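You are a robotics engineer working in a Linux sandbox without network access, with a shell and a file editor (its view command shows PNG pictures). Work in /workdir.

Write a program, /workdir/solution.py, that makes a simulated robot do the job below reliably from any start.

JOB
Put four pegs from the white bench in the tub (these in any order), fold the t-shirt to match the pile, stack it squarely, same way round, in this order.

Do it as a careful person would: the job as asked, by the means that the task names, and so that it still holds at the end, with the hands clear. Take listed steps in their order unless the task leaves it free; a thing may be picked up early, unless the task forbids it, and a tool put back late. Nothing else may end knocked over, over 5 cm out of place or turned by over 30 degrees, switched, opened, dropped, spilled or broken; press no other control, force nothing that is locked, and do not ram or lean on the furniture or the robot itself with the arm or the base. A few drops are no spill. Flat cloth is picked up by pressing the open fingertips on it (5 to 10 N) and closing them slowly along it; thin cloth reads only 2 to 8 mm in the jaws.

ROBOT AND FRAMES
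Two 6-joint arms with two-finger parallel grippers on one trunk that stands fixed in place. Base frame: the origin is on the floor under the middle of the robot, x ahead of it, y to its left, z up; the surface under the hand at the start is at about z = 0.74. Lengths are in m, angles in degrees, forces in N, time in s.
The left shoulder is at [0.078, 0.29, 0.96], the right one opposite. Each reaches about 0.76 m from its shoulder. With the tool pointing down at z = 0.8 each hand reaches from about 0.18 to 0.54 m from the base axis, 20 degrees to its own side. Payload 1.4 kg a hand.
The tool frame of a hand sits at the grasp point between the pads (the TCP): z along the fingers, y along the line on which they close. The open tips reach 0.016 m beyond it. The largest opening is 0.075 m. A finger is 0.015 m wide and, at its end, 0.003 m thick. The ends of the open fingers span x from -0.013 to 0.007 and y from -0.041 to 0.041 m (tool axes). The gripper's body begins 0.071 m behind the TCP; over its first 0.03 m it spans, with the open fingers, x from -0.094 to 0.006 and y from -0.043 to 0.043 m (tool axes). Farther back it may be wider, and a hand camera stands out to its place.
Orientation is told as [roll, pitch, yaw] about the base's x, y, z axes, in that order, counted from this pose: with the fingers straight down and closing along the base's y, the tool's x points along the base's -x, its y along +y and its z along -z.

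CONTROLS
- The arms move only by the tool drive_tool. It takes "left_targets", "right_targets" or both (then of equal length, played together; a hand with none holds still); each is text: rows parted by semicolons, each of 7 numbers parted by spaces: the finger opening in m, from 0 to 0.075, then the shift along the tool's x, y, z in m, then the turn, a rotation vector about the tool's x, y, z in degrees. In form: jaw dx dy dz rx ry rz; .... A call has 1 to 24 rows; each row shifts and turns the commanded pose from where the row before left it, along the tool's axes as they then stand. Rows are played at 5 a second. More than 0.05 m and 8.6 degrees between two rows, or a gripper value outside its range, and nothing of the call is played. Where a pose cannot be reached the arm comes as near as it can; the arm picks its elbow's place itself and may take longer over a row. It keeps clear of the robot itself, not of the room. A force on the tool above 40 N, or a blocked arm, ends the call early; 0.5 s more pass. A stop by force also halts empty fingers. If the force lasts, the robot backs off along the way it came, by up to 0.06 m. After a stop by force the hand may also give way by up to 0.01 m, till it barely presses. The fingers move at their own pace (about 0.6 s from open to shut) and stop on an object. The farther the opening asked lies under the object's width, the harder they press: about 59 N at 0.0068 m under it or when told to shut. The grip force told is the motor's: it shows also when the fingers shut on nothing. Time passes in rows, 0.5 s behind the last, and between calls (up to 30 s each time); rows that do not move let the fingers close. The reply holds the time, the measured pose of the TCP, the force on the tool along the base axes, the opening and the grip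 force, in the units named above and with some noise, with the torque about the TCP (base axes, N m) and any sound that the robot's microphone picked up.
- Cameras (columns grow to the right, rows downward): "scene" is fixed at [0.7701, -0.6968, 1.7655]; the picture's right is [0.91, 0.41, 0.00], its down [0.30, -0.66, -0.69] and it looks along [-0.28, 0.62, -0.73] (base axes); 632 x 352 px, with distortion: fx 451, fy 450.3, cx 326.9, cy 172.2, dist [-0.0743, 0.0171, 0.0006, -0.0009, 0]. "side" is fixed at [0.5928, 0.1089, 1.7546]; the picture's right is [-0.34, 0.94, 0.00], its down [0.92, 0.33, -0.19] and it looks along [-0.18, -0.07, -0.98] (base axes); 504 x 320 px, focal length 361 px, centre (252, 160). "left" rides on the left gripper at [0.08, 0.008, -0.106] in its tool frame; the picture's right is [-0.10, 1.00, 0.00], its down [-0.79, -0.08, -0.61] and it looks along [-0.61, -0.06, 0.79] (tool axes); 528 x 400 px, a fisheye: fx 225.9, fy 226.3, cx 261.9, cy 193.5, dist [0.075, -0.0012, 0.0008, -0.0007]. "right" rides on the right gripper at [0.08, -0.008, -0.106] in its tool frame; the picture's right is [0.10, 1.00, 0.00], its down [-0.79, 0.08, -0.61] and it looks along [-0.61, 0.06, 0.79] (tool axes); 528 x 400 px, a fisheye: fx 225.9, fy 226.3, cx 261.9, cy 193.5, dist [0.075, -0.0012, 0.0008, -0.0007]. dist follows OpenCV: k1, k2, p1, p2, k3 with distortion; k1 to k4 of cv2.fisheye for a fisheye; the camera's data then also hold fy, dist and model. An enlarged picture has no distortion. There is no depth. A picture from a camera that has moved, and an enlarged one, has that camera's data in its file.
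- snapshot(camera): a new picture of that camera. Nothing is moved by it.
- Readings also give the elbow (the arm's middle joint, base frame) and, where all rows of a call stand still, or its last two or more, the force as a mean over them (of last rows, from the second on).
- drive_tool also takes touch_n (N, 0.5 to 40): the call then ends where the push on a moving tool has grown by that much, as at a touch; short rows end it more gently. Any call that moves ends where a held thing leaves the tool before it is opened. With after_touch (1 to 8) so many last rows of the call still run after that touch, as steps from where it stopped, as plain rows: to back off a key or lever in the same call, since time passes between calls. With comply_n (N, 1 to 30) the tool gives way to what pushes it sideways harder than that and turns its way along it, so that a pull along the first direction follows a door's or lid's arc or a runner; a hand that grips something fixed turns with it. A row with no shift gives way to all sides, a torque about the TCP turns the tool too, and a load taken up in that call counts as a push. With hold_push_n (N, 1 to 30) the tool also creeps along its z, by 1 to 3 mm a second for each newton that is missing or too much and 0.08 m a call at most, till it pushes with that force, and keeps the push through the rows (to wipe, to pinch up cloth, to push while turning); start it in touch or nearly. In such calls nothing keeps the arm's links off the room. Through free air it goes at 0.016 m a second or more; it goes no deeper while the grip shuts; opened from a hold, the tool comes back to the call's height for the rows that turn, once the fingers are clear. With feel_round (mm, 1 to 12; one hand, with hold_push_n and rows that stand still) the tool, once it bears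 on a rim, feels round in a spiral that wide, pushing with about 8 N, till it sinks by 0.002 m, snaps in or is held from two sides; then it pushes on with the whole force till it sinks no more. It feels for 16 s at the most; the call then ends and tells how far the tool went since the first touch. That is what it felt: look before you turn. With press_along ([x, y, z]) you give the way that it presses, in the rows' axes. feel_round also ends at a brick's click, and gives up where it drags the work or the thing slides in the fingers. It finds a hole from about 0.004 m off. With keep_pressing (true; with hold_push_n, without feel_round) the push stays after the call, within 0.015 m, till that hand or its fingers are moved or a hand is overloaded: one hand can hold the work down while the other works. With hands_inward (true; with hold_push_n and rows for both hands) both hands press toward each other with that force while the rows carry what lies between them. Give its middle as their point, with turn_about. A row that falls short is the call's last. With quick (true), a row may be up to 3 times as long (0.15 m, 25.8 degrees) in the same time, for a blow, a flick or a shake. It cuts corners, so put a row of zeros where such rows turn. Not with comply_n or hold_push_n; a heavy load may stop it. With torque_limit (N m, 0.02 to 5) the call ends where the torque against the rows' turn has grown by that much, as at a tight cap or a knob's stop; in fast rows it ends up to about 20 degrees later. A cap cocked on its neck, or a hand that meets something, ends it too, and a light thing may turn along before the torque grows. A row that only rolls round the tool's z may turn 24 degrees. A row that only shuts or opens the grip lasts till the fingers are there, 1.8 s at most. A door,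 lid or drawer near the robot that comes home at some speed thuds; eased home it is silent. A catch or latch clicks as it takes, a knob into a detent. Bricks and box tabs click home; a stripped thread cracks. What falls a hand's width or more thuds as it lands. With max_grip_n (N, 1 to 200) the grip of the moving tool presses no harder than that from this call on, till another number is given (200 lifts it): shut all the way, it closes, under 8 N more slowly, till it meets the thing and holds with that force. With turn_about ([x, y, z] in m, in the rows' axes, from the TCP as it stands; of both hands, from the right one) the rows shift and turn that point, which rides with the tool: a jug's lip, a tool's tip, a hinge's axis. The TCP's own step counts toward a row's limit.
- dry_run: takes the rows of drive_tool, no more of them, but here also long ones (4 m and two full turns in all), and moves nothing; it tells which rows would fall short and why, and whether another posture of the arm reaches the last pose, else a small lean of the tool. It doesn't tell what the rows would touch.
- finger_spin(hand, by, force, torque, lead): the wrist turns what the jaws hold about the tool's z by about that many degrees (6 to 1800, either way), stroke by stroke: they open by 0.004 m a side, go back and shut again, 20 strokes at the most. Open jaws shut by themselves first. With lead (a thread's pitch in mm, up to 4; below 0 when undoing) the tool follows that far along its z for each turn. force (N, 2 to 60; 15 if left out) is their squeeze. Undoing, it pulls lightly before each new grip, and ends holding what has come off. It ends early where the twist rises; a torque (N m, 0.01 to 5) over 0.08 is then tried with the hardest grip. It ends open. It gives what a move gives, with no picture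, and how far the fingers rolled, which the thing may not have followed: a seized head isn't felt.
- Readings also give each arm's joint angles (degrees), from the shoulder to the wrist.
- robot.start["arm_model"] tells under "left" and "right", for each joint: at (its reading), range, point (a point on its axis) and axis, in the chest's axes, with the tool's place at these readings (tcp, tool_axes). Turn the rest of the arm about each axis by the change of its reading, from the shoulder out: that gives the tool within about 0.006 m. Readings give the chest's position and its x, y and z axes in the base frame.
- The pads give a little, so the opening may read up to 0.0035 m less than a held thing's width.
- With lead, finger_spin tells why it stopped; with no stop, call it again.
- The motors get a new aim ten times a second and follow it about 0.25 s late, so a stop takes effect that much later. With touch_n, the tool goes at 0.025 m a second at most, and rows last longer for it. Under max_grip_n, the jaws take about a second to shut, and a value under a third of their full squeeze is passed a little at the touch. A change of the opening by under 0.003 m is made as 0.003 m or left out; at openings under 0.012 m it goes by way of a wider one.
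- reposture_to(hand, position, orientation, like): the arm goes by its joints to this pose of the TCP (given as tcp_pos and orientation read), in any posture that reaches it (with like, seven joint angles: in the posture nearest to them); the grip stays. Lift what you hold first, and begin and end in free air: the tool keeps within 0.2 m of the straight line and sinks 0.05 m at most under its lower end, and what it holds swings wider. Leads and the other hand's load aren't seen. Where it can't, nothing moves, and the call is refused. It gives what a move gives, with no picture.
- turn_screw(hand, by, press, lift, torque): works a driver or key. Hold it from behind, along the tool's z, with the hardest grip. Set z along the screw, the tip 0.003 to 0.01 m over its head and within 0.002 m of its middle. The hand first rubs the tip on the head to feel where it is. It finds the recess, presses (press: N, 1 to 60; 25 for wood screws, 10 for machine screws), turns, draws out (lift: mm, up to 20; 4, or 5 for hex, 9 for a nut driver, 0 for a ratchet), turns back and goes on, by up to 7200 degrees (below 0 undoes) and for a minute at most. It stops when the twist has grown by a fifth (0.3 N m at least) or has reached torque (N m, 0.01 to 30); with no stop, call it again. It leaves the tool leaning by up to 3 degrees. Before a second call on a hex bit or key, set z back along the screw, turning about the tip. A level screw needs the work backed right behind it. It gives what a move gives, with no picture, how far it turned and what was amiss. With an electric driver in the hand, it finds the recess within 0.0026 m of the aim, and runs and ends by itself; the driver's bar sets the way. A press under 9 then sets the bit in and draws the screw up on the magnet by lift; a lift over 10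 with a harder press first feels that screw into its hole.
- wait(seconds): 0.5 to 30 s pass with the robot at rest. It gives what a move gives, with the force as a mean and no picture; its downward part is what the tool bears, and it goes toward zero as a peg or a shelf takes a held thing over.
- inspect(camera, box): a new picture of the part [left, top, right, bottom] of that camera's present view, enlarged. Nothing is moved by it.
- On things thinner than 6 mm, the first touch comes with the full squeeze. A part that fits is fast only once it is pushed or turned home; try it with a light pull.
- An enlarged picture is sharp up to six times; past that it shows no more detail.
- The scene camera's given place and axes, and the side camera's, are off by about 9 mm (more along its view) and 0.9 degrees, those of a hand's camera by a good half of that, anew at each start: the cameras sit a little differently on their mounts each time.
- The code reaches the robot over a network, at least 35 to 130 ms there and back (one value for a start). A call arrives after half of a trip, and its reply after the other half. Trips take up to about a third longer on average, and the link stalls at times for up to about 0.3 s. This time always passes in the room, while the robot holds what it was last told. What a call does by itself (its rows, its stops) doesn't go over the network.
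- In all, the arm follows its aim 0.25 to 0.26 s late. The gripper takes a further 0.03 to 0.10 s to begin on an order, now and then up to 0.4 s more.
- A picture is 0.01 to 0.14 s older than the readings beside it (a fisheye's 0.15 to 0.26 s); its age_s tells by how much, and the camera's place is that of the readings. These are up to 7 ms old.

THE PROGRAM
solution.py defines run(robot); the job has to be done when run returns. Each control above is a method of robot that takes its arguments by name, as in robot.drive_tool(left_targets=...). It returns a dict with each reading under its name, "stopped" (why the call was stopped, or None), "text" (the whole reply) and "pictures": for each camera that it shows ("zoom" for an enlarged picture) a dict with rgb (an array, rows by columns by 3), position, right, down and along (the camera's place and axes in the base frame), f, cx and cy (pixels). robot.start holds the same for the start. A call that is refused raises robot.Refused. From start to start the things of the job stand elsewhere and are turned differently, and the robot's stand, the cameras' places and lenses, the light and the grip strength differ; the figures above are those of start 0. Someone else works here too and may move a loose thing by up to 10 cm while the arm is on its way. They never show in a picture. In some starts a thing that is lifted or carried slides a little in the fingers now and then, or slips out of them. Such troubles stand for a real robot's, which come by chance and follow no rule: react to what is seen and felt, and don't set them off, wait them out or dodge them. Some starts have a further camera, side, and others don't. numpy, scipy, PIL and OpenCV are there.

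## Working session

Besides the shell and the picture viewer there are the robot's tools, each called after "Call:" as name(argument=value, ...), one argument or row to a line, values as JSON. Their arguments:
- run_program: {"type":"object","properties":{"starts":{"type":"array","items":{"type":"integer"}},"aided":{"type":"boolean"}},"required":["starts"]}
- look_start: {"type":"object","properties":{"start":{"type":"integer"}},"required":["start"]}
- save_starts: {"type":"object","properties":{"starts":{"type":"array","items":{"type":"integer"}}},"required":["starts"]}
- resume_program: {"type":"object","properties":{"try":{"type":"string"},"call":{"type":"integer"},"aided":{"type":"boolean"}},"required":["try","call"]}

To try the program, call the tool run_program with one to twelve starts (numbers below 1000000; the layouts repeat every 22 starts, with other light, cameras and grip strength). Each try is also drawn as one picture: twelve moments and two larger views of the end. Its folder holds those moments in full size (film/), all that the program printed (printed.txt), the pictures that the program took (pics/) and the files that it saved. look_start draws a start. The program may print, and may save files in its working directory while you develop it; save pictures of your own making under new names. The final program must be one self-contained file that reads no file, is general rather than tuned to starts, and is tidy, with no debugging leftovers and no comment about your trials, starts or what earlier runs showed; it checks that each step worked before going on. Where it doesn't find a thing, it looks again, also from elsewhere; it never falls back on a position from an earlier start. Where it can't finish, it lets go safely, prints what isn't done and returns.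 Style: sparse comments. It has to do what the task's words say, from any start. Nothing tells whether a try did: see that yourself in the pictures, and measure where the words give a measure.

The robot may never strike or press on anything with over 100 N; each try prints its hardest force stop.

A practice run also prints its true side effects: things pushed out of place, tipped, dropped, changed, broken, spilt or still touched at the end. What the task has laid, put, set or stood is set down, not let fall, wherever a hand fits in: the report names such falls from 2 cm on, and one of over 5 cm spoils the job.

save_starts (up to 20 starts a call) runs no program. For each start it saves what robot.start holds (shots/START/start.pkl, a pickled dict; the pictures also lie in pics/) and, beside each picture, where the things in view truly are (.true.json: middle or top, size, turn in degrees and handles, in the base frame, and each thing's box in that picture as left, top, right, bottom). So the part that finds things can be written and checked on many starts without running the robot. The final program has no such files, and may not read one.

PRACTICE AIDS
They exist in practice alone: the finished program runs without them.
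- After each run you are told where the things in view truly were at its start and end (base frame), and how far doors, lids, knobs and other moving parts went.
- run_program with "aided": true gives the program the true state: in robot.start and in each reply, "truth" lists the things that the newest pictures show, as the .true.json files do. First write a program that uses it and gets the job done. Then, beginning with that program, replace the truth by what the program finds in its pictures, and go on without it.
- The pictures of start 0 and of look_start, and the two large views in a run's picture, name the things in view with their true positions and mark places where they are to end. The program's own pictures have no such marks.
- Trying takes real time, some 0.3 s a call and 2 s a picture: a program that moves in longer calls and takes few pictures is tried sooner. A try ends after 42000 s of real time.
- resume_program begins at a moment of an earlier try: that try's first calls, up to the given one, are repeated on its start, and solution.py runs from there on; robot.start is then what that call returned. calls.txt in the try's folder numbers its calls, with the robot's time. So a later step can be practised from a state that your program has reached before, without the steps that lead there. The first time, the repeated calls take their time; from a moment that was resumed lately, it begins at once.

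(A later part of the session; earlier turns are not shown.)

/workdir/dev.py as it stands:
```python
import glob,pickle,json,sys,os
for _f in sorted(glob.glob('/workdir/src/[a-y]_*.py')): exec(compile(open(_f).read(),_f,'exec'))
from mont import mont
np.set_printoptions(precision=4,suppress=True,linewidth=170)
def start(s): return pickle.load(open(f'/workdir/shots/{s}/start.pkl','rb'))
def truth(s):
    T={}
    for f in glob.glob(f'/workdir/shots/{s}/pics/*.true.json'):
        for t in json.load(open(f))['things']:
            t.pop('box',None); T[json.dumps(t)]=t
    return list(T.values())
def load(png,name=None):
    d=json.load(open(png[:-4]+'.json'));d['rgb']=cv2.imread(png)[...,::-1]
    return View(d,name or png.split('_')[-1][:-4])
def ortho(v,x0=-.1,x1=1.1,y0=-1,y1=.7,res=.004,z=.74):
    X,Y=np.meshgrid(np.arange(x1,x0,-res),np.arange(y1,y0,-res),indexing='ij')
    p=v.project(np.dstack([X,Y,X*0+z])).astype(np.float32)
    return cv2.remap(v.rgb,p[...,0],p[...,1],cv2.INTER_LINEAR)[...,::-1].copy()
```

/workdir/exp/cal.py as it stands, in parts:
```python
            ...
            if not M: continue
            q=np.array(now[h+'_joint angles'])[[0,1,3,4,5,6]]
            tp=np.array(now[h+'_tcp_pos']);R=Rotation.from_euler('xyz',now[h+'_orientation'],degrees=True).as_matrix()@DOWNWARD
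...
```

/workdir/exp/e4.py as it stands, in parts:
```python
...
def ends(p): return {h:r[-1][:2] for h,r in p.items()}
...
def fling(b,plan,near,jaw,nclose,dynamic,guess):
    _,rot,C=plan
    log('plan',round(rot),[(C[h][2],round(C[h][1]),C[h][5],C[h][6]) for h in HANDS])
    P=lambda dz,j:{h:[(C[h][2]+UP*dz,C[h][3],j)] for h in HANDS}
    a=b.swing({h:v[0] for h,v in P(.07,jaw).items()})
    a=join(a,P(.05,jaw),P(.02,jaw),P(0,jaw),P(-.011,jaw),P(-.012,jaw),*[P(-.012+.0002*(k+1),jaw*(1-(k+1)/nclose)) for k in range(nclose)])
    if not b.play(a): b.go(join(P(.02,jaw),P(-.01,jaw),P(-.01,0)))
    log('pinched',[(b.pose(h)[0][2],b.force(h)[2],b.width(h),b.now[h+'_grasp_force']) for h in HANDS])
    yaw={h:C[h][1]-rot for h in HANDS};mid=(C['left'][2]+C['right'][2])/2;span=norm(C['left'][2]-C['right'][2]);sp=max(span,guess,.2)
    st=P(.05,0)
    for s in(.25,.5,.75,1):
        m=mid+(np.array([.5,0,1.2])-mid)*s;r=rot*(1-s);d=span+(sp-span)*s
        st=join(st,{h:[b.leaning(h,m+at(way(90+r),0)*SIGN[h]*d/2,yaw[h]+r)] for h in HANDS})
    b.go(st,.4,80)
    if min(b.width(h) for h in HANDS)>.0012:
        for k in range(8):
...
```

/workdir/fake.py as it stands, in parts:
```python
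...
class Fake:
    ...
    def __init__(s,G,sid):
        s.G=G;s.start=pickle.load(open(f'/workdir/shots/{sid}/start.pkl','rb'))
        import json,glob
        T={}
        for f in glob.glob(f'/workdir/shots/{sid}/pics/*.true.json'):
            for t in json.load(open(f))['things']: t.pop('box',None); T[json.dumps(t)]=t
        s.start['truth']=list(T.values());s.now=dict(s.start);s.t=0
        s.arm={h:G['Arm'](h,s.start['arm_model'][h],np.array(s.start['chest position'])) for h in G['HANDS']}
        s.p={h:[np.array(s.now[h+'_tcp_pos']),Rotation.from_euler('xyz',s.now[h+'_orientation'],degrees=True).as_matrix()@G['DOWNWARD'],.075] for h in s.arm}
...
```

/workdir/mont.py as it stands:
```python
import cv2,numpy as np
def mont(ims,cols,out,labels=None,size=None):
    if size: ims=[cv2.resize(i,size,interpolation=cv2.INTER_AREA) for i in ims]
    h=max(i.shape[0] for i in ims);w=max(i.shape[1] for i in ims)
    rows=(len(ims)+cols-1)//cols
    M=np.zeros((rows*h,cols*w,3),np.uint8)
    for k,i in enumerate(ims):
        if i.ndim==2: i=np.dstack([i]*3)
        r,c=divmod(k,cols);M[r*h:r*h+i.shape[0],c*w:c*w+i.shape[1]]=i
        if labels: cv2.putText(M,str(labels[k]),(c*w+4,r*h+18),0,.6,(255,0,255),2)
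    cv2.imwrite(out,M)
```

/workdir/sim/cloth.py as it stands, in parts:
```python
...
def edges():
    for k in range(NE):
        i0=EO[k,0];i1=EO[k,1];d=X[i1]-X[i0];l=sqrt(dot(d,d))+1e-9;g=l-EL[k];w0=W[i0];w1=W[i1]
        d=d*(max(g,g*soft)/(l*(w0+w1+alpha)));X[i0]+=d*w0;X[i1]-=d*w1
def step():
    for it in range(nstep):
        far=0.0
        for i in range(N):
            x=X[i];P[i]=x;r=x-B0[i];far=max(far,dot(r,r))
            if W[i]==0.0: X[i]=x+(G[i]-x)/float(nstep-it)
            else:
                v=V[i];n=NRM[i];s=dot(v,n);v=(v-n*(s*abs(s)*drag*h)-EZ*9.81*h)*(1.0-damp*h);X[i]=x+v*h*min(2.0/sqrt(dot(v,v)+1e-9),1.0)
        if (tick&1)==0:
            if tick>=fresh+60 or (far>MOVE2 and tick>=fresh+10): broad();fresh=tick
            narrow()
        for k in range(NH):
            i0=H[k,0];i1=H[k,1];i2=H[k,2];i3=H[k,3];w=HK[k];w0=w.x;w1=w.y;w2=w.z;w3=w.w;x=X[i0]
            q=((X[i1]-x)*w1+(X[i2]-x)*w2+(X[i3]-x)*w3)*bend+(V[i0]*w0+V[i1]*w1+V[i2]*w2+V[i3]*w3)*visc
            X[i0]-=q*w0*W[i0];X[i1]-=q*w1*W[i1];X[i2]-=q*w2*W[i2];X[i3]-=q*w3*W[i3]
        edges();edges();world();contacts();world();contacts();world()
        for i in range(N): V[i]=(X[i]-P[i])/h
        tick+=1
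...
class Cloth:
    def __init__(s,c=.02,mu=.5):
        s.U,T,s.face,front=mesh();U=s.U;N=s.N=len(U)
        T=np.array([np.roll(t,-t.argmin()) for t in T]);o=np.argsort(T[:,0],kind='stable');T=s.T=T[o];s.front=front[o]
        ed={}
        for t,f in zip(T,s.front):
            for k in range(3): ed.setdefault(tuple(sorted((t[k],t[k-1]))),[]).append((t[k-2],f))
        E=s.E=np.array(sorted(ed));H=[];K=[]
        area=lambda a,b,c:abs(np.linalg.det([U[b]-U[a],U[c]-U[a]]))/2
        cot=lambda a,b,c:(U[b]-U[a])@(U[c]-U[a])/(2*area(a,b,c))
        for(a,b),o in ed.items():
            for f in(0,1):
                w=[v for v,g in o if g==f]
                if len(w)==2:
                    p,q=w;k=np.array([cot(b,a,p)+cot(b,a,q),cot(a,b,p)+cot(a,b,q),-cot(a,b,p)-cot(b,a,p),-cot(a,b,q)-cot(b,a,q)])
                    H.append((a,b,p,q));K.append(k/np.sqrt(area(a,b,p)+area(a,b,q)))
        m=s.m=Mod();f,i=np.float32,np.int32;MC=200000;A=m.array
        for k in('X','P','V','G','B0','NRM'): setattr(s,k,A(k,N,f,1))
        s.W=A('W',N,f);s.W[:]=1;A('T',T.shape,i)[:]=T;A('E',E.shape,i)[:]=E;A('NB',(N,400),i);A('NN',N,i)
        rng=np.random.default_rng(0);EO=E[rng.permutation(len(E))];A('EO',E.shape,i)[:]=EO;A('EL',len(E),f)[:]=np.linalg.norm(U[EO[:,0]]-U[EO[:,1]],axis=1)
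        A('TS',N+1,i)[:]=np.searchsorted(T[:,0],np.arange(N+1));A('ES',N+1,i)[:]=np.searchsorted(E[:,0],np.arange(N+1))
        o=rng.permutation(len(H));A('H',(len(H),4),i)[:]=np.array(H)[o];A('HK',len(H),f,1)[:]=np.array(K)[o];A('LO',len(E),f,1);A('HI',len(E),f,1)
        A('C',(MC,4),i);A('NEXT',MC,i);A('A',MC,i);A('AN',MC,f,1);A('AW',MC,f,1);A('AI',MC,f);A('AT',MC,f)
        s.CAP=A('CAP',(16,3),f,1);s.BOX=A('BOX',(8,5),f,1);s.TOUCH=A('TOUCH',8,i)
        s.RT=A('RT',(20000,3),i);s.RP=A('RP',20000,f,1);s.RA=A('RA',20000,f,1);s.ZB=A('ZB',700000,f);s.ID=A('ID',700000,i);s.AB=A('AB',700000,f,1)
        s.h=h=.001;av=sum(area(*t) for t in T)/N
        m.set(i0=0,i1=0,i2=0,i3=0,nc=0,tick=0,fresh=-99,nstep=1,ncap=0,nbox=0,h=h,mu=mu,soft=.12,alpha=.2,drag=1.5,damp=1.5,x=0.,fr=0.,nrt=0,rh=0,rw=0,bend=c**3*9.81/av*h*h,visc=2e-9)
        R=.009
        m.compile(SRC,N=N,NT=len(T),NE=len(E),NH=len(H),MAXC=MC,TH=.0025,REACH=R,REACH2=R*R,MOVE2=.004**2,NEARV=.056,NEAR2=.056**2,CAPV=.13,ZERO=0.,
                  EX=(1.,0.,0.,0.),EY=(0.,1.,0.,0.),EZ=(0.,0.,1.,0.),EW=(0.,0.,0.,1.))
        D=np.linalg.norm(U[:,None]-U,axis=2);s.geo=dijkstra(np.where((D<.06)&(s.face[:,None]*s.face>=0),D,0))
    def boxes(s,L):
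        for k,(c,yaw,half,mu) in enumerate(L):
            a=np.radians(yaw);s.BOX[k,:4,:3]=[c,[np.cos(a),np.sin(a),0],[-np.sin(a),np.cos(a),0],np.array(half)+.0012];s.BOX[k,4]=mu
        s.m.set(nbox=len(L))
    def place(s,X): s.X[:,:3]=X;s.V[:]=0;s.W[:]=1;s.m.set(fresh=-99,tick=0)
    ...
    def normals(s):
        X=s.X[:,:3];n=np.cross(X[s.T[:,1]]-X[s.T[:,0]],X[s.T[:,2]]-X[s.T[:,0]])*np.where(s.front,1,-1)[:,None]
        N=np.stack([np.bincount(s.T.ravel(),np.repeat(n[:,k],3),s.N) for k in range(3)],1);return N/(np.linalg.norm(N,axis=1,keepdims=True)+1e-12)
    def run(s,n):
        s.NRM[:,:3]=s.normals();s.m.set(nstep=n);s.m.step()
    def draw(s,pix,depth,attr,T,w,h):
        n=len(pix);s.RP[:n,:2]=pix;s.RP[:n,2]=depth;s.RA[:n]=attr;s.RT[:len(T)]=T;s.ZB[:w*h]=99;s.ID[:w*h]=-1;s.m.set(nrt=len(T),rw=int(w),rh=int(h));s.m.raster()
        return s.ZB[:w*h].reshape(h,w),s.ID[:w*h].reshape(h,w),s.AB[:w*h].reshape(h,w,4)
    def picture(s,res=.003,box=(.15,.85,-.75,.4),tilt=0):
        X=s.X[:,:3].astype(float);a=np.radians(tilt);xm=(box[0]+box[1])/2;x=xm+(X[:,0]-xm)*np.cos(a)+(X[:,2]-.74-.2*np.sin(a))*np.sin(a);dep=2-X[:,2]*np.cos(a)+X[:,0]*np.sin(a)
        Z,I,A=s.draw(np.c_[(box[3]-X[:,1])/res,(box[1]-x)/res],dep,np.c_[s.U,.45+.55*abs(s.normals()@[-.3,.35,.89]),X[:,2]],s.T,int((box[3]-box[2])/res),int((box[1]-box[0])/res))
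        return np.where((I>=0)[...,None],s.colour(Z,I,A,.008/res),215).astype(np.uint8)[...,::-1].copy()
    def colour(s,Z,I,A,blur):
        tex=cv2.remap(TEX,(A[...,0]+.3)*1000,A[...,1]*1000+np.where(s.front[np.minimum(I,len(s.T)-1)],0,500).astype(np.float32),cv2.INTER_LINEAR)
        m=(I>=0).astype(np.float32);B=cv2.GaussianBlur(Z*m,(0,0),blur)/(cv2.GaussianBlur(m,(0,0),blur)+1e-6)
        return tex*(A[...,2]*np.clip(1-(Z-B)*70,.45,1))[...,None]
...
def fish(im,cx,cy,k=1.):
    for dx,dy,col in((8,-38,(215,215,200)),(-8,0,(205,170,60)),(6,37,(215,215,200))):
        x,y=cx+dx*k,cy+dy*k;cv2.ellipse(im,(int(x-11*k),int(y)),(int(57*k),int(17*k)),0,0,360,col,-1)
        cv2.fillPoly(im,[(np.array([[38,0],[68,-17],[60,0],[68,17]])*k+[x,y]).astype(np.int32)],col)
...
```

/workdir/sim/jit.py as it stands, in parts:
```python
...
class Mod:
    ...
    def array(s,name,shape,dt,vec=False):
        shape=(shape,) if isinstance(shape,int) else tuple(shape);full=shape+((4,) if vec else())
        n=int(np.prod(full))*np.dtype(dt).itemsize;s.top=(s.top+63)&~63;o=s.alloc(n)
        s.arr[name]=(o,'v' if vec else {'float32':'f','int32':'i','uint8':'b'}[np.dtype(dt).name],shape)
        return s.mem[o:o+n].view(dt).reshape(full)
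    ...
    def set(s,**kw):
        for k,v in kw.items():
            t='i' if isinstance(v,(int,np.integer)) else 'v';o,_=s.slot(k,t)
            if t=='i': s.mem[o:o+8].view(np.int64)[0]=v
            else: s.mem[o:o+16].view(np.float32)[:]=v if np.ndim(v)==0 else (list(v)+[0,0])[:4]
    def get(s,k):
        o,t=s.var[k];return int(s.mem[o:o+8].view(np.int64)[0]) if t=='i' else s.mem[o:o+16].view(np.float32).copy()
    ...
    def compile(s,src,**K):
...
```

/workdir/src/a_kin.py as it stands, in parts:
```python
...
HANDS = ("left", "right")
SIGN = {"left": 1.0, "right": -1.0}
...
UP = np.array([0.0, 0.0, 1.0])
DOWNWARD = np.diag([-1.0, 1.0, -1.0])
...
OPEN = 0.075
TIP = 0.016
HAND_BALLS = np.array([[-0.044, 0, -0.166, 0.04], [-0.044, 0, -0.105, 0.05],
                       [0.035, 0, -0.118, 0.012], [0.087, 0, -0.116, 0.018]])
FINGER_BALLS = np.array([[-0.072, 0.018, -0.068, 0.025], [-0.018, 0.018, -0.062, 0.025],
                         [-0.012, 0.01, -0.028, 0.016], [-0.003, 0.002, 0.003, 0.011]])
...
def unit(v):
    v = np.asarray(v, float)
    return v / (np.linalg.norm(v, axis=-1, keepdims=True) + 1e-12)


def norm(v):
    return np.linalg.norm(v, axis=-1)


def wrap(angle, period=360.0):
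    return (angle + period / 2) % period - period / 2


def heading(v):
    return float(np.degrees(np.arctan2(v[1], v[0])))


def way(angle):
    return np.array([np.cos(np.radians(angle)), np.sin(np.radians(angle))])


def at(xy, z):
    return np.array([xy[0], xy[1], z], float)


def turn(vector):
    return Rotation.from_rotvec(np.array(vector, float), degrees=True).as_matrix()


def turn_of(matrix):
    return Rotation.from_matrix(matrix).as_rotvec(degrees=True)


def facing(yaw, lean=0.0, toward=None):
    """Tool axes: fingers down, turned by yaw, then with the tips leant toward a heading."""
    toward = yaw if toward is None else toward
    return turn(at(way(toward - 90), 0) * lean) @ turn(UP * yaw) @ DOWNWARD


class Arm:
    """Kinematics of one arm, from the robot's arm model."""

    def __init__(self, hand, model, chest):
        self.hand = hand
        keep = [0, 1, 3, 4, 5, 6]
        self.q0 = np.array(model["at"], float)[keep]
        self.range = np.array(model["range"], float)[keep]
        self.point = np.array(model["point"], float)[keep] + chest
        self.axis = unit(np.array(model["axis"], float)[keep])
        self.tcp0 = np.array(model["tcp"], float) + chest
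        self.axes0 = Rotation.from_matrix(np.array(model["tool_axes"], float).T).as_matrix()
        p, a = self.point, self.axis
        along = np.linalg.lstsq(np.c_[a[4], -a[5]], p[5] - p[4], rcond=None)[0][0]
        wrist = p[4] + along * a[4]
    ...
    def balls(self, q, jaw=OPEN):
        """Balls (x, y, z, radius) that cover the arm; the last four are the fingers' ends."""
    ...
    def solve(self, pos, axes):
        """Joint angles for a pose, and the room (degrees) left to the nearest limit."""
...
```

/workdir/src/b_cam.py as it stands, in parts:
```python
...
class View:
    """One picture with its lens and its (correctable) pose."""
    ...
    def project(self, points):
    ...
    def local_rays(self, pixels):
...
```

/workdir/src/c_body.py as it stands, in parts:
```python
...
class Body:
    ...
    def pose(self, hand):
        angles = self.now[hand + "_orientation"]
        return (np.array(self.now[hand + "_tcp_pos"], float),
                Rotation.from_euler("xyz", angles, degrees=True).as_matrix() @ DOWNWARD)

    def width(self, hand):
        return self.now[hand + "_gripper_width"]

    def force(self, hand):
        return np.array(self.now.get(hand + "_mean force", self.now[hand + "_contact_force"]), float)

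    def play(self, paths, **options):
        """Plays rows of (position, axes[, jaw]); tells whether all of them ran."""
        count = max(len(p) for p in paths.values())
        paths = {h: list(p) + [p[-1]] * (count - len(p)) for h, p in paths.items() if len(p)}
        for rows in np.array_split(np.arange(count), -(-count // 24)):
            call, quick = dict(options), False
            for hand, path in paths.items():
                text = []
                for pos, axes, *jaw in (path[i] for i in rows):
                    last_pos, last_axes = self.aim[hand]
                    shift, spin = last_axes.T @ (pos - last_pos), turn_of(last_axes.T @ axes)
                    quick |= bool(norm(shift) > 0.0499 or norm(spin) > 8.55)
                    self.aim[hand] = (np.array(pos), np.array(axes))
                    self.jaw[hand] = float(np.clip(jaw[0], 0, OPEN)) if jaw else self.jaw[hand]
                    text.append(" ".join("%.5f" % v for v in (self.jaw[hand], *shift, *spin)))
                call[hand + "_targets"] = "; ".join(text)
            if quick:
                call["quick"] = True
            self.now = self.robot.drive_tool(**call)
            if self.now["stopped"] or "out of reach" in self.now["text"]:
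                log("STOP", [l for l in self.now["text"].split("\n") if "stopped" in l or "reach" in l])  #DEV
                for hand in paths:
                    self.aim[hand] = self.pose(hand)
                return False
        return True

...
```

```bash
cd /workdir && cat > tmp/balls.py <<'E'
exec(open('dev.py').read())
import re
ims=[]
for s,c in [(4,'side'),(7,'side'),(13,'side'),(3,'scene'),(5,'scene'),(7,'scene')]:
    S=start(s);v=View(S['pictures'][c],c);im=cv2.resize(v.rgb[...,::-1],None,fx=3,fy=3,interpolation=cv2.INTER_CUBIC);A=[]
    for h in HANDS:
        a=Arm(h,S['arm_model'][h],np.array(S['chest position']));B=a.balls(a.q0)
        for b in B:
            p=(v.project(b[:3])+.5)*3;r=b[3]*v.focal[0]*3/((b[:3]-v.pos)@v.axes[:,2]);cv2.circle(im,(int(p[0]),int(p[1])),int(r),(0,255,0),1);A.append(p)
    A=np.array(A);lo=np.maximum(A.min(0)-70,0).astype(int);hi=(A.max(0)+70).astype(int);im=im[lo[1]:hi[1],lo[0]:hi[0]];f=min(560/im.shape[1],420/im.shape[0]);ims.append(cv2.resize(im,None,fx=f,fy=f,interpolation=cv2.INTER_AREA))
mont(ims,3,'v/a.png');print(a.links,a.offset,a.shoulder,a.range.T)
arm={h:Arm(h,S['arm_model'][h],np.array(S['chest position'])) for h in HANDS}
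for L,R in [(((.291,-.105),-12,0),((.629,-.207),33,25)),(((.629,.055),-32,35),((.321,.081),-32,0)),(((.309,-.168),58,-10),((.596,-.096),57,30)),(((.614,.121),-49,30),((.313,.157),-58,-5)),(((.372,-.05),-14,0),((.353,-.209),-14,0)),(((.314,.059),44,0),((.279,-.076),-3,0))]:
    o=[]
    for z in(.76,.83,.95):
        B=[arm[h].balls(arm[h].solve(at(p[0],z),facing(p[1],p[2]))[0],.05) for h,p in zip(HANDS,(L,R))];D=norm(B[0][:,None,:3]-B[1][:,:3])-B[0][:,None,3]-B[1][:,3];o.append((D.min().round(3).item(),divmod(int(D.argmin()),len(D))))
    print(o)
E
python3 tmp/balls.py
```

```text
[np.float64(0.263988067912169), np.float64(0.2522045994822457), np.float64(0.07395044749558385)] [0.044  0.     0.1663] [0.02   0.9602] [[-148.  -88.    2.  -88.    2. -118.]
 [ 173.  118.  175.   88.  178.  118.]]
[(0.055, (9, 5)), (0.028, (10, 5)), (0.027, (10, 5))]
[(0.015, (6, 9)), (-0.003, (6, 10)), (-0.02, (7, 10))]
[(0.017, (9, 6)), (0.006, (10, 6)), (-0.033, (10, 6))]
[(0.025, (5, 9)), (0.01, (6, 10)), (-0.03, (3, 14))]
[(0.026, (16, 15)), (0.026, (16, 15)), (0.035, (16, 17))]
[(0.025, (10, 10)), (0.025, (10, 10)), (0.025, (10, 10))]
```

View /workdir/v/a.png

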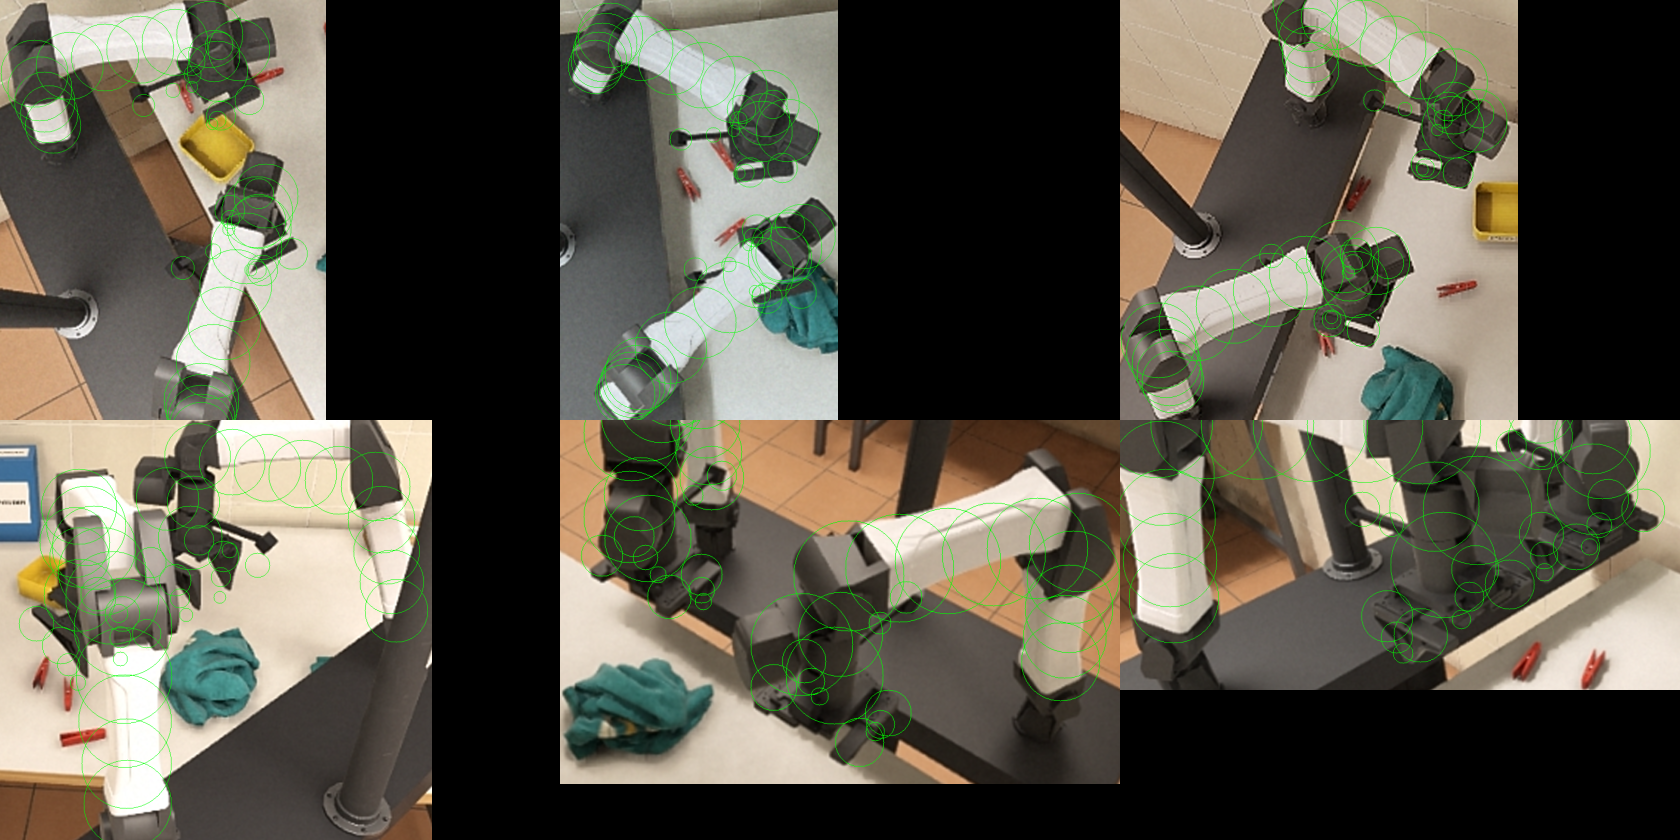

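```bash
cd /workdir && python3 - <<'E'
import re
s=open('src/a_kin.py').read()
s=s[:s.index('def heading(v):')]+'''def heading(v):
    v = np.asarray(v, float)
    return np.degrees(np.arctan2(v[..., 1], v[..., 0]))


def way(angle):
    return np.stack([np.cos(np.radians(angle)), np.sin(np.radians(angle))], -1)


def at(xy, z):
    xy = np.asarray(xy, float)
    return np.stack(np.broadcast_arrays(xy[..., 0], xy[..., 1], z), -1)


def turn(vector):
    vector = np.array(vector, float)
    return Rotation.from_rotvec(vector.reshape(-1, 3), degrees=True).as_matrix().reshape(vector.shape + (3,))


def turn_of(matrix):
    return Rotation.from_matrix(matrix).as_rotvec(degrees=True)


def apply(matrix, vector):
    return (matrix @ vector[..., None])[..., 0]


def facing(yaw, lean=0.0, toward=None):
    """Tool axes: fingers down, turned by yaw, then with the tips leant toward a heading."""
    yaw, lean, toward = np.broadcast_arrays(yaw, lean, yaw if toward is None else toward)
    return turn(at(way(toward - 90), 0) * lean[..., None]) @ turn(UP * yaw[..., None]) @ DOWNWARD


class Frame:
    """A place and a heading on the bench; its own axes run ahead and to the left."""

    def __init__(self, origin, yaw):
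        self.origin, self.yaw = np.array(origin[:2], float), float(wrap(yaw))
        self.axes = way([self.yaw, self.yaw + 90])

    def world(self, points):
        return np.asarray(points, float) @ self.axes + self.origin

    def local(self, points):
        return (np.asarray(points, float)[..., :2] - self.origin) @ self.axes.T


class Arm:
    """Kinematics of one arm, from the robot's arm model; all of it works on stacks of poses."""

    def __init__(self, hand, model, chest):
        self.hand = hand
        self.q0 = np.array(model["at"], float)[JOINTS]
        self.range = np.array(model["range"], float)[JOINTS]
        self.point = np.array(model["point"], float)[JOINTS] + chest
        self.axis = unit(np.array(model["axis"], float)[JOINTS])
        self.tcp0 = np.array(model["tcp"], float) + chest
        self.axes0 = Rotation.from_matrix(np.array(model["tool_axes"], float).T).as_matrix()
        p, a = self.point, self.axis
        along = np.linalg.lstsq(np.c_[a[4], -a[5]], p[5] - p[4], rcond=None)[0][0]
        wrist = p[4] = p[4] + along * a[4]
        self.base = p[0][:2]
        self.offset = self.axes0.T @ (self.tcp0 - wrist)
        self.shoulder = np.array([norm(p[1][:2] - self.base), p[1][2]])
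        self.links = [norm(p[2] - p[1]), norm(p[3] - p[2]), norm(wrist - p[3])]
        across = np.cross(UP, at(unit(wrist[:2] - self.base), 0))
        self.sense = np.sign([a[0][2], 1, 1, 1, a[4] @ np.cross(wrist - p[3], across), a[5] @ self.axes0[:, 2]])
        self.zero = np.zeros(6)
        self.zero = self.q0 - self.solve(self.tcp0, self.axes0)[0]
        knee = p[2] + 0.06 * np.cross(unit(p[3] - p[2]), across)
        self.flesh = {1: np.c_[np.linspace(p[1], p[2], 5)[1:], [0.045, 0.045, 0.045, 0.055]],
                      2: np.c_[np.linspace(knee, p[3], 6), [0.048, 0.042, 0.04, 0.04, 0.045, 0.048]],
                      3: np.c_[[wrist + 0.068 * a[4] * self.sense[4]], [0.044]]}

    def chain(self, q):
        """The rotation and shift that each joint's link has made since the start."""
        rot, shift = np.eye(3), np.zeros(3)
        steps = turn(self.axis * (np.asarray(q) - self.q0)[..., None])
        for point, step in zip(self.point, np.moveaxis(steps, -3, 0)):
            rot, shift = rot @ step, apply(rot, point - step @ point) + shift
            yield rot, shift

    def forward(self, q):
        rot, shift = list(self.chain(q))[-1]
        return rot @ self.tcp0 + shift, rot @ self.axes0

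    def balls(self, q, jaw=OPEN):
        """Balls (x, y, z, radius) that cover the arm; the last four are the fingers' ends."""
        links = list(self.chain(q))
        finger = FINGER_BALLS + [0, jaw / 2, 0, 0]
        hand = np.vstack([HAND_BALLS, np.stack([finger, finger * [1, -1, 1, 1]], 1).reshape(-1, 4)])
        parts = {**self.flesh, 5: np.c_[self.tcp0 + hand[:, :3] @ self.axes0.T, hand[:, 3]]}
        centres = np.concatenate([part[:, :3] @ np.swapaxes(links[i][0], -1, -2) + links[i][1][..., None, :]
                                  for i, part in parts.items()], -2)
        radii = np.concatenate([part[:, 3:] for part in parts.values()])
        return np.concatenate([centres, radii + 0 * centres[..., :1]], -1)

    def solve(self, pos, axes):
        """Joint angles for a pose, and the room (degrees) left to the nearest limit."""
        wrist = pos - axes @ self.offset
        flat = wrist[..., :2] - self.base
        radius = norm(flat) + 1e-9
        c, s = flat[..., 0] / radius, flat[..., 1] / radius
        x, z = ((c * v[..., 0] + s * v[..., 1], c * v[..., 1] - s * v[..., 0], v[..., 2])
                for v in (axes[..., 0], axes[..., 2]))
        pitch, side = np.arctan2(z[0], -z[2]), np.arcsin(np.clip(z[1], -1, 1))
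        cp, sp = np.sin(pitch), np.cos(pitch)
        roll = np.arctan2(x[0] * z[1] * cp + x[1] * (z[2] * sp - z[0] * cp) - x[2] * z[1] * sp,
                          x[0] * sp + x[2] * cp)
        upper, fore, last = self.links
        r, h = radius - last * cp - self.shoulder[0], wrist[..., 2] + last * sp - self.shoulder[1]
        cos_bend = (r * r + h * h - upper ** 2 - fore ** 2) / (2 * upper * fore)
        bend = np.arccos(np.clip(cos_bend, -1, 1))
        first = -np.arctan2(h, r) - np.arctan2(fore * np.sin(bend), upper + fore * np.cos(bend))
        raw = np.degrees(np.stack([np.arctan2(s, c), first, bend, np.pi / 2 - pitch - first - bend, side, roll], -1))
        middle = self.range.mean(1)
        q = middle + wrap(self.zero + self.sense * raw - middle)
        room = np.minimum(q - self.range[:, 0] - [0, 0, STRAIGHT, 0, 0, 0], self.range[:, 1] - q).min(-1)
        return q, room - 200 * np.maximum(cos_bend - 1, 0)

    def bearing(self, xy):
        return heading(np.asarray(xy)[..., :2] - self.base)
'''
s=s.replace('TIP = 0.016\n','TIP = 0.016\nJOINTS = [0, 1, 3, 4, 5, 6]\nSTRAIGHT = 20.0\n')
open('src/a_kin.py','w').write(s)
s=open('sim/cloth.py').read()
s=s.replace('''def step():
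    for it in range(nstep):
''','''def pins():
    for k in range(npin):
        i0=PV[k,0];i1=PV[k,1];i2=PV[k,2];w=PB[k];w0=w.x;w1=w.y;w2=w.z
        q=(PC[k]-X[i0]*w0-X[i1]*w1-X[i2]*w2)/dot(w,w);X[i0]+=q*w0;X[i1]+=q*w1;X[i2]+=q*w2
def step():
    for it in range(nstep):
        for k in range(npin): PC[k]+=(PG[k]-PC[k])/float(nstep-it)
''').replace('edges();edges();world();','pins();edges();pins();edges();pins();world();')
s=s.replace("s.CAP=A(","s.PV=A('PV',(64,3),i);s.PB=A('PB',64,f,1);s.PC=A('PC',64,f,1);s.PG=A('PG',64,f,1)\n        s.CAP=A(").replace('m.set(i0=0,','m.set(npin=0,i0=0,').replace('c=.02,mu','c=.016,mu')
open('sim/cloth.py','w').write(s)
E
cat > sim/bot.py <<'E'
# stand-in robot: kinematic arms, local cloth, simple cameras
import sys,pickle,json,glob,os
sys.path[:0]=['/workdir','/workdir/sim']
for _f in('a_kin','b_cam'): exec(compile(open(f'/workdir/src/{_f}.py').read(),f'/workdir/src/{_f}.py','exec'))
from cloth import Cloth,fish
from mont import mont
PILETEX=np.zeros((250,220,3),np.uint8);PILETEX[:]=(48,120,118);fish(PILETEX,110,170,1.15);cv2.ellipse(PILETEX,(110,0),(62,55),0,0,180,(30,85,85),3)
class Rig:
    """cloth + two floating grippers"""
    def __init__(s,near=.27,pile=((.48,-.58),0),seed=0,left=.55,byaw=0,**kw):
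        s.c=Cloth(**kw);s.rng=np.random.default_rng(seed);s.near=near;s.pile=Frame(*pile);s.t=0;s.awake=1.;s.film=[];s.every=None;s.depth=None;s.tub=None
        s.bench=Frame(Frame((0,0),byaw).world([near+.42,left-.72]),byaw);s.setboxes()
        s.cmd={h:[np.array([.3,SIGN[h]*.3,1.3]),DOWNWARD.copy(),OPEN] for h in HANDS};s.p={h:list(v) for h,v in s.cmd.items()};s.f={h:s.cmd[h][0].copy() for h in HANDS}
        s.pin={h:[] for h in HANDS};s.closing={h:False for h in HANDS};s.ten=np.zeros(3);s.geo=9;s.press={h:0 for h in HANDS}
    def setboxes(s): s.c.boxes([(at(s.bench.origin,.64),s.bench.yaw,[.42,.72,.1],.5),(at(s.pile.origin,.72),s.pile.yaw,[.122,.1075,.061],.6),([0,0,.87],0,[.125,.38,.03],.3)]+([(at(s.tub.origin,.72),s.tub.yaw,[.065,.055,.07],.3)] if s.tub else []))
    def layers(s,xy):
        X=s.c.X[:,:3].astype(float);T=s.c.T;a=X[T[:,0],:2];u=X[T[:,1],:2]-a;v=X[T[:,2],:2]-a;d=xy-a;den=u[:,0]*v[:,1]-u[:,1]*v[:,0]+1e-15
        p=(d[:,0]*v[:,1]-d[:,1]*v[:,0])/den;q=(u[:,0]*d[:,1]-u[:,1]*d[:,0])/den;B=np.c_[1-p-q,p,q]
        return sorted([(B[t]@X[T[t],2],t,B[t],(u[t],v[t],den[t])) for t in np.where(B.min(1)>=0)[0]],key=lambda l:-l[0])
    def floor(s,xy): return .781 if (abs(s.pile.local(xy))<[.122,.1075]).all() else .74
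    def grab(s,h):
        pos,ax,jaw=s.p[h];tips=[pos+ax[:,2]*TIP+ax[:,1]*k*jaw/2 for k in(-1,0,1)]
        L=[[l for l in s.layers(t[:2]) if l[0]>t[2]-.012] for t in tips];n=[len(l) for l in L]
        if max(n)==0: return
        if min(n[0],n[2])==0 and max(n[0],n[2])>0: k=0 if n[0] else 2;take=s.depth or 8
        else: k=1 if n[1] else 0;take=s.depth or s.rng.choice([2,2,3,4])
        for i,(z,t,b,(u,v,den)) in enumerate(L[k][:take]):
            d=ax[:2,0]*.006;p=(d[0]*v[1]-d[1]*v[0])/den;q=(u[0]*d[1]-u[1]*d[0])/den;db=np.array([-p-q,p,q])
            for e in((-1,1) if abs(db).max()<.45 else(0,)):
                w=b+e*db;x=w@s.c.X[s.c.T[t],:3];o=ax.T@(x-pos)-[0,(k-1)*jaw/2,0]
                s.pin[h].append(dict(v=s.c.T[t],w=w,o=o,k=k-1,i=i,end=np.array([e*.006,0,TIP-.002])+[0,(k-1)*-.003*i,-.003*(min(take,n[k])-1-i)*(k==1)]))
        if all(s.pin.values()):
            s.geo=min(max(norm(a['w']@s.c.U[a['v']]-b['w']@s.c.U[b['v']]),a['w']@s.c.geo[np.ix_(a['v'],b['v'])]@b['w']-.005) for a in s.pin['left'] for b in s.pin['right'])
    def held(s,h): return np.mean([p['w']@s.c.U[p['v']] for p in s.pin[h][:2]],0) if s.pin[h] else None
    def tick(s):
        c=s.c;s.t+=.025;pos={}
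        for h in HANDS:
            s.f[h]=s.f[h]+(s.cmd[h][0]-s.f[h])*.2;pos[h]=s.f[h].copy();ax=s.p[h][1]=s.p[h][1]@turn(turn_of(s.p[h][1].T@s.cmd[h][1])*.2)
            low=pos[h]+ax[:,2]*TIP;pen=s.floor(low)+.002-(low[2]-abs(ax[2,1])*s.p[h][2]/2-abs(ax[2,0])*.008);s.press[h]=max(pen,0)*500;pos[h][2]+=max(pen,0)
        d=pos['left']-pos['right'];T=max(norm(d)-s.geo,0)/(2/500+1/600) if all(s.pin.values()) else 0;s.ten=unit(d)*T
        for h in HANDS:
            s.p[h][0]=pos[h]-SIGN[h]*s.ten/500;j=s.p[h][2];g=s.cmd[h][2]
            if g<j-.002 and not s.closing[h] and not s.pin[h]: s.closing[h]=True;s.grab(h)
            if g>=j-1e-4: s.closing[h]=False
            if g>j+.002 and j>.012 and s.pin[h]: s.pin[h]=[];s.awake=1.5
            s.p[h][2]=j+np.clip(g-j,-.0015 if s.pin[h] else -.003,.003)
        n=0
        for h in HANDS:
            p,ax,j=s.p[h]
            for q in s.pin[h]:
                q['o']+=np.clip(q['end']-q['o'],-.0006,.0006);c.PV[n]=q['v'];c.PB[n,:3]=q['w'];c.PC[n]=q['w']@c.X[q['v']];c.PG[n,:3]=p+ax@(q['o']+[0,q['k']*j/2,0]);n+=1
        k=0
        for h in HANDS:
            p,ax,j=s.p[h]
            for a,b,r0,r1 in([[-.012,j/2,-.025],[-.04,j/2,-.07],.008,.03],[[-.012,-j/2,-.025],[-.04,-j/2,-.07],.008,.03],[[-.044,0,-.1],[-.044,0,-.17],.045,.04],[[.087,0,-.116],[0,0,-.118],.018,.01]):
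                if norm(c.X[:,:3]-p-ax@a).min()<.09: c.CAP[k,:,:3]=[p+ax@a,ax@(np.array(b)-a),[r0,r1-r0,0]];k+=1
        if n: s.awake=1.5
        if s.awake>0: s.awake-=.025;c.m.set(npin=n,ncap=k);c.run(25)
        if s.every and int(s.t/s.every)!=int((s.t-.025)/s.every) and s.awake>0: s.snap()
    def snap(s,label=None,tilt=0,res=.004):
        box=(.13,.87,-.78,.42);im=s.c.picture(res,box,tilt);P=lambda p:(int((box[3]-p[1])/res),int((box[1]-p[0])/res))
        if not tilt:
            for f,hx,hy in[(s.pile,.122,.1075),(s.bench,.42,.72)]+([(s.tub,.065,.055)] if s.tub else []):
                cv2.polylines(im,[np.array([P(f.world([a*hx,b*hy])) for a,b in((1,1),(1,-1),(-1,-1),(-1,1))])],True,(60,60,200))
            for h in HANDS:
                if s.p[h][0][2]<1.0 or s.pin[h]: cv2.circle(im,P(s.p[h][0]),3,(255,0,0) if h=='left' else(0,0,255),-1)
        s.film.append((im,label or '%.0f'%s.t))
    def show(s,out='/workdir/v/a.png',cols=6): mont([f[0] for f in s.film],cols,out,[f[1] for f in s.film])
    def move(s,goals,secs):
        a={h:list(s.cmd[h]) for h in goals};n=max(1,round(secs/.025));r={h:turn_of(a[h][1].T@g[1]) for h,g in goals.items()}
        for i in range(1,n+1):
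            for h,g in goals.items(): s.cmd[h]=[a[h][0]+(g[0]-a[h][0])*i/n,a[h][1]@turn(r[h]*i/n),g[2] if len(g)>2 else a[h][2]]
            s.tick()
    def point(s,u,d):
        c=s.c;D=norm(c.U-[u,d]);k=np.argsort(D)[:6];A=np.c_[c.U[k]-[u,d],np.ones(6)];return np.linalg.lstsq(A,c.X[k,:3].astype(float),rcond=None)[0][2]
    def score(s,frame=None):
        L=(frame or s.pile).local(s.c.X[:,:2]);lo,hi=L.min(0),L.max(0);neck=s.point(0,.03);top=s.layers(s.point(0,.07)[:2])
        m=np.zeros((400,400),np.uint8)
        for t in s.c.T: cv2.fillConvexPoly(m,(L[t]*500+200).round().astype(np.int32),1)
        (cx,cy),(a,b),ang=cv2.minAreaRect(L.astype(np.float32));sw=abs(wrap(ang,180))>45
        return dict(edges=(np.r_[hi,-lo]-[.122,.1075]*2).round(3).tolist(),size=np.round([b,a] if sw else[a,b],3).tolist(),yaw=round(wrap(ang,90)),fill=round(float(m.sum()*4e-6/((a+.002)*(b+.002))),2),neck=(frame or s.pile).local(neck).round(3).tolist(),
                    up=bool(top and s.c.front[top[0][1]] and s.c.U[s.c.T[top[0][1]],1].mean()<.12),z=np.percentile(s.c.X[:,2],[0,100]).round(3).tolist())
class Bot(Rig):
    class Refused(Exception): pass
    def __init__(s,sid,err=.003,noside=False,**kw):
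        Rig.__init__(s,**kw);S=pickle.load(open(f'/workdir/shots/{sid}/start.pkl','rb'));s.S=S;s.issues=[]
        s.arm={h:Arm(h,S['arm_model'][h],np.array(S['chest position'])) for h in HANDS};s.cam={k:dict(v) for k,v in S['pictures'].items() if not(noside and k=='side')};s.mount={}
        for h in HANDS:
            p,a=s.arm[h].tcp0,s.arm[h].axes0;s.cmd[h]=[p,a,OPEN];s.p[h]=[p,a,OPEN];s.f[h]=p;v=View(s.cam[h],h);s.mount[h]=(a.T@(v.pos-p),a.T@v.axes)
        s.off={k:s.rng.normal(0,err,3) for k in s.cam};s.start=dict(S,pictures=s.cam)
    def reply(s,text='',stopped=None,pictures={}):
        o={'time_s':s.t,'text':text,'stopped':stopped,'pictures':pictures,'chest position':s.S['chest position']}
        for h in HANDS:
            p,a,j=s.p[h];q=s.arm[h].solve(p,a)[0];n=len({x['i'] for x in s.pin[h]})
            o.update({h+'_tcp_pos':p.tolist(),h+'_orientation':Rotation.from_matrix(a@DOWNWARD).as_euler('xyz',degrees=True).tolist(),h+'_gripper_width':max(j,.0021*n),h+'_grasp_force':59*(j<.002),
                      h+'_contact_force':(-SIGN[h]*s.ten+UP*s.press[h]+s.rng.normal(0,1,3)).tolist(),h+'_joint angles':np.insert(q,2,0).tolist()})
        return o
    def drive_tool(s,quick=False,**k):
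        R={h:np.array([[float(x) for x in r.split()] for r in k[h+'_targets'].split(';')]) for h in HANDS if h+'_targets' in k};n=len(next(iter(R.values())));assert n<=24;text=''
        for i in range(n):
            G={}
            for h,r in R.items():
                r=r[i];m=3 if quick else 1
                if norm(r[1:4])>.05*m or norm(r[4:])>8.6*m: raise s.Refused(f'row too long {h} {i} {r}')
                p,a,j=s.cmd[h];G[h]=(p+a@r[1:4],a@turn(r[4:]),r[0])
            Q={h:s.arm[h].solve(*G.get(h,s.cmd[h])[:2]) for h in HANDS};B=[s.arm[h].balls(Q[h][0],s.p[h][2]) for h in HANDS]
            bad=[h+' limit '+str(Q[h][0].round()) for h in R if Q[h][1]<(-15 if Q[h][0][2]<22 else 0)]
            d=(norm(B[0][:,None,:3]-B[1][:,:3])-B[0][:,None,3]-B[1][:,3]).min()
            if d<-.002: bad.append('meet %.3f'%d)
            for h,b in zip(HANDS,B):
                e=(norm(np.maximum(abs(b[3:,:3]-[0,0,.87])-[.125,.38,.027],0))-b[3:,3]).min()
                if e<-.003: s.issues.append(f'{s.t:.0f} {h} platform {e:.3f}')
                if (b[:-4,2]-b[:-4,3]).min()<.738: s.issues.append(f'{s.t:.0f} {h} bench')
                if (s.bench.local(b)[:,1]+b[:,3]).max()>.75: s.issues.append(f'{s.t:.0f} {h} wall')
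            if bad: text='out of reach '+str(bad);s.issues.append(f'{s.t:.0f} row {i}/{n} {text}');break
            still=all(abs(r[i,1:]).max()<1e-6 for r in R.values());dj=max(abs(G[h][2]-s.p[h][2]) for h in G)
            s.move(G,max(.2,dj/.06) if still else .2)
            if norm(s.ten)>22: s.issues.append(f'{s.t:.0f} tension {norm(s.ten):.0f}')
        s.move({},.6);return s.reply(text)
    def wait(s,seconds): s.move({},seconds);return s.reply()
    def camera(s,name):
        d=dict(s.cam[name])
        if name in HANDS:
            p,a,_=s.p[name];d['position']=p+a@s.mount[name][0];d['right'],d['down'],d['along']=(a@s.mount[name][1]).T
        return d
    def render(s,d,name):
        v=View(d,name);v.pos=v.pos+s.off[name];w,h=v.size;key=(name,round(d['f'],1),round(d['cx'],1),w,h);C=s.__dict__.setdefault('rays',{})
        if key not in C: C[key]=cv2.resize(v.local_rays(np.dstack(np.meshgrid((np.arange(w//4)+.5)*w/(w//4)-.5,(np.arange(h//4)+.5)*h/(h//4)-.5))).astype(np.float32),(w,h))
        ray=C[key]@v.axes.T.astype(np.float32);rz=np.minimum(ray[...,2],-1e-3);im=np.zeros((h,w,3),np.float32);im[:]=(190,135,95);Z=np.full((h,w),9,np.float32)
        def slab(f,half,z,col):
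            t=(z-v.pos[2])/rz;L=f.local(v.pos[:2]+ray[...,:2]*t[...,None]).astype(np.float32);m=(abs(L[...,0])<half[0])&(abs(L[...,1])<half[1])&(t>0);Z[m]=t[m]
            im[m]=col if col is not None else cv2.remap(PILETEX,110-L[...,1]*1000,125-L[...,0]*1000,cv2.INTER_LINEAR)[m]
        slab(s.bench,(.42,.72),.739,(205,203,198))
        for z in(.745,.763): slab(s.pile,(.122,.1075),z,(28,80,78))
        slab(s.pile,(.122,.1075),.78,None)
        if s.tub:
            for z in(.75,.79): slab(s.tub,(.065,.055),z,(175,140,25))
        slab(Frame((0,0),0),(.125,.38),.9,(70,70,72))
        c=s.c;X=c.X[:,:3].astype(float);z,I,A=c.draw(v.project(X),norm(X-v.pos),np.c_[c.U,.45+.55*abs(c.normals()@[-.3,.35,.89]),X[:,2]],c.T,w,h);m=z<Z
        im[m]=c.colour(z,I,A,max(.6,.008*v.focal[0]/norm(X.mean(0)-v.pos)))[m];Z=np.minimum(Z,z)
        for hand in HANDS:
            for k,b in enumerate(s.arm[hand].balls(s.arm[hand].solve(*s.p[hand][:2])[0],s.p[hand][2])):
                r=b[:3]-v.pos;l=norm(r)
                if l>.06 and r@v.axes[:,2]>0: im[(ray@(r/l).astype(np.float32)>np.sqrt(1-min(.75*b[3]/l,.99)**2))&(Z>l-b[3])]=(215,215,215) if k in(0,1,5,6,7) else(50,50,50)
        return dict(d,rgb=np.clip(cv2.GaussianBlur(im,(0,0),.6)+s.rng.normal(0,1.5,im.shape),0,255).astype(np.uint8))
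    def snapshot(s,camera): s.move({},.1);return s.reply(pictures={camera:s.render(s.camera(camera),camera)})
    def inspect(s,camera,box):
        s.move({},.1);d=s.camera(camera);v=View(d,camera);l,t,r,b=box;R=v.local_rays(np.array([[l,t],[r,t],[l,b],[r,b]])-.5);xy=R[:,:2]/np.maximum(R[:,2:],.3);lo,hi=xy.min(0),xy.max(0)
        f=min((v.size/(hi-lo)).min(),v.focal[0]*6);c=v.size/2-(lo+hi)/2*f
        d={k:d[k] for k in('position','right','down','along','rgb')};d.update(f=f,cx=c[0],cy=c[1]);return s.reply(pictures={'zoom':s.render(d,camera)})
E
cat > sim/t2.py <<'E'
from bot import *
def pinch(r,P,jaw=.04):
    g=lambda z,j:{h:(at(p,z),facing(a),j) for h,(p,a) in P.items()}
    r.move(g(.85,jaw),.3);r.move({},.5);r.move(g(.75,jaw),.3);r.move({},.5);r.move(g(.755,0),.8)
def path(r,P,secs):
    n=len(next(iter(P.values())))
    for i in range(n): r.move({h:(np.array(p[i][:3]),r.cmd[h][1] if len(p[i])<4 else facing(p[i][3])) for h,p in P.items()},secs/n)
def let(r):
    r.move({},.4);H=[h for h in HANDS if r.pin[h]];r.move({h:(*r.cmd[h][:2],.04) for h in H},.4);r.move({h:(r.cmd[h][0]+UP*.3,r.cmd[h][1]) for h in H},1)
def arc(a,b,hgt,z=.775,n=12):
    s=np.linspace(0,np.pi,n+1)[1:];k=(1-np.cos(s))/2;return np.c_[a+(b-a)*k[:,None],.758+(z-.758)*k+hgt*np.sin(s)]
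if __name__=='__main__':
    r=Rig();r.c.flat((.55,0),90,-1);r.move({},.5);r.snap();F=Frame((.55,.23),-90)
    for sg in(-1,1):
        A={'left':F.world([.105,sg*.225]),'right':F.world([.45,sg*.167])}
        pinch(r,{'left':(A['left'],-sg*32),'right':(A['right'],sg*45)})
        B={'left':F.world([.105,sg*(.215-.225+.012)]),'right':F.world([.45,sg*(.215-.167+.012)])}
        path(r,{h:arc(A[h],B[h],.3*norm(A[h]-B[h])) for h in A},2);r.snap();let(r);r.snap()
    np.save('/workdir/tmp/strip.npy',r.c.X[:,:3]);X=r.c.X[:,:3].copy()
    for hg in(.06,.11,.17):
        r.c.place(X);a=F.world([.03,0]);pinch(r,{'right':(a,0)});P=arc(a,F.world([.44,0]),hg)
        path(r,{'right':P[:7]},1.7);r.snap(tilt=70);path(r,{'right':P[7:]},1.3);let(r);r.snap(str(hg));print(r.score(Frame(F.world([.345,0]),-90)))
        np.save('/workdir/tmp/packet%d.npy'%(hg*100),r.c.X[:,:3])
    r.show(cols=5)
E
cd sim && time python3 t2.py
```

```text
{'edges': [0.012, 0.044, -0.019, 0.013], 'size': [0.236, 0.269], 'yaw': -4, 'fill': 0.83, 'neck': [0.052, 0.01], 'up': True, 'z': [0.741, 0.848]}
{'edges': [0.007, 0.048, -0.015, -0.008], 'size': [0.235, 0.255], 'yaw': -1, 'fill': 0.84, 'neck': [0.07, -0.005], 'up': True, 'z': [0.741, 0.839]}
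{'edges': [0.001, 0.059, -0.014, -0.009], 'size': [0.235, 0.255], 'yaw': -4, 'fill': 0.85, 'neck': [0.073, -0.001], 'up': True, 'z': [0.741, 0.834]}
real	0m12.995s
user	0m13.086s
sys	0m0.080s
```

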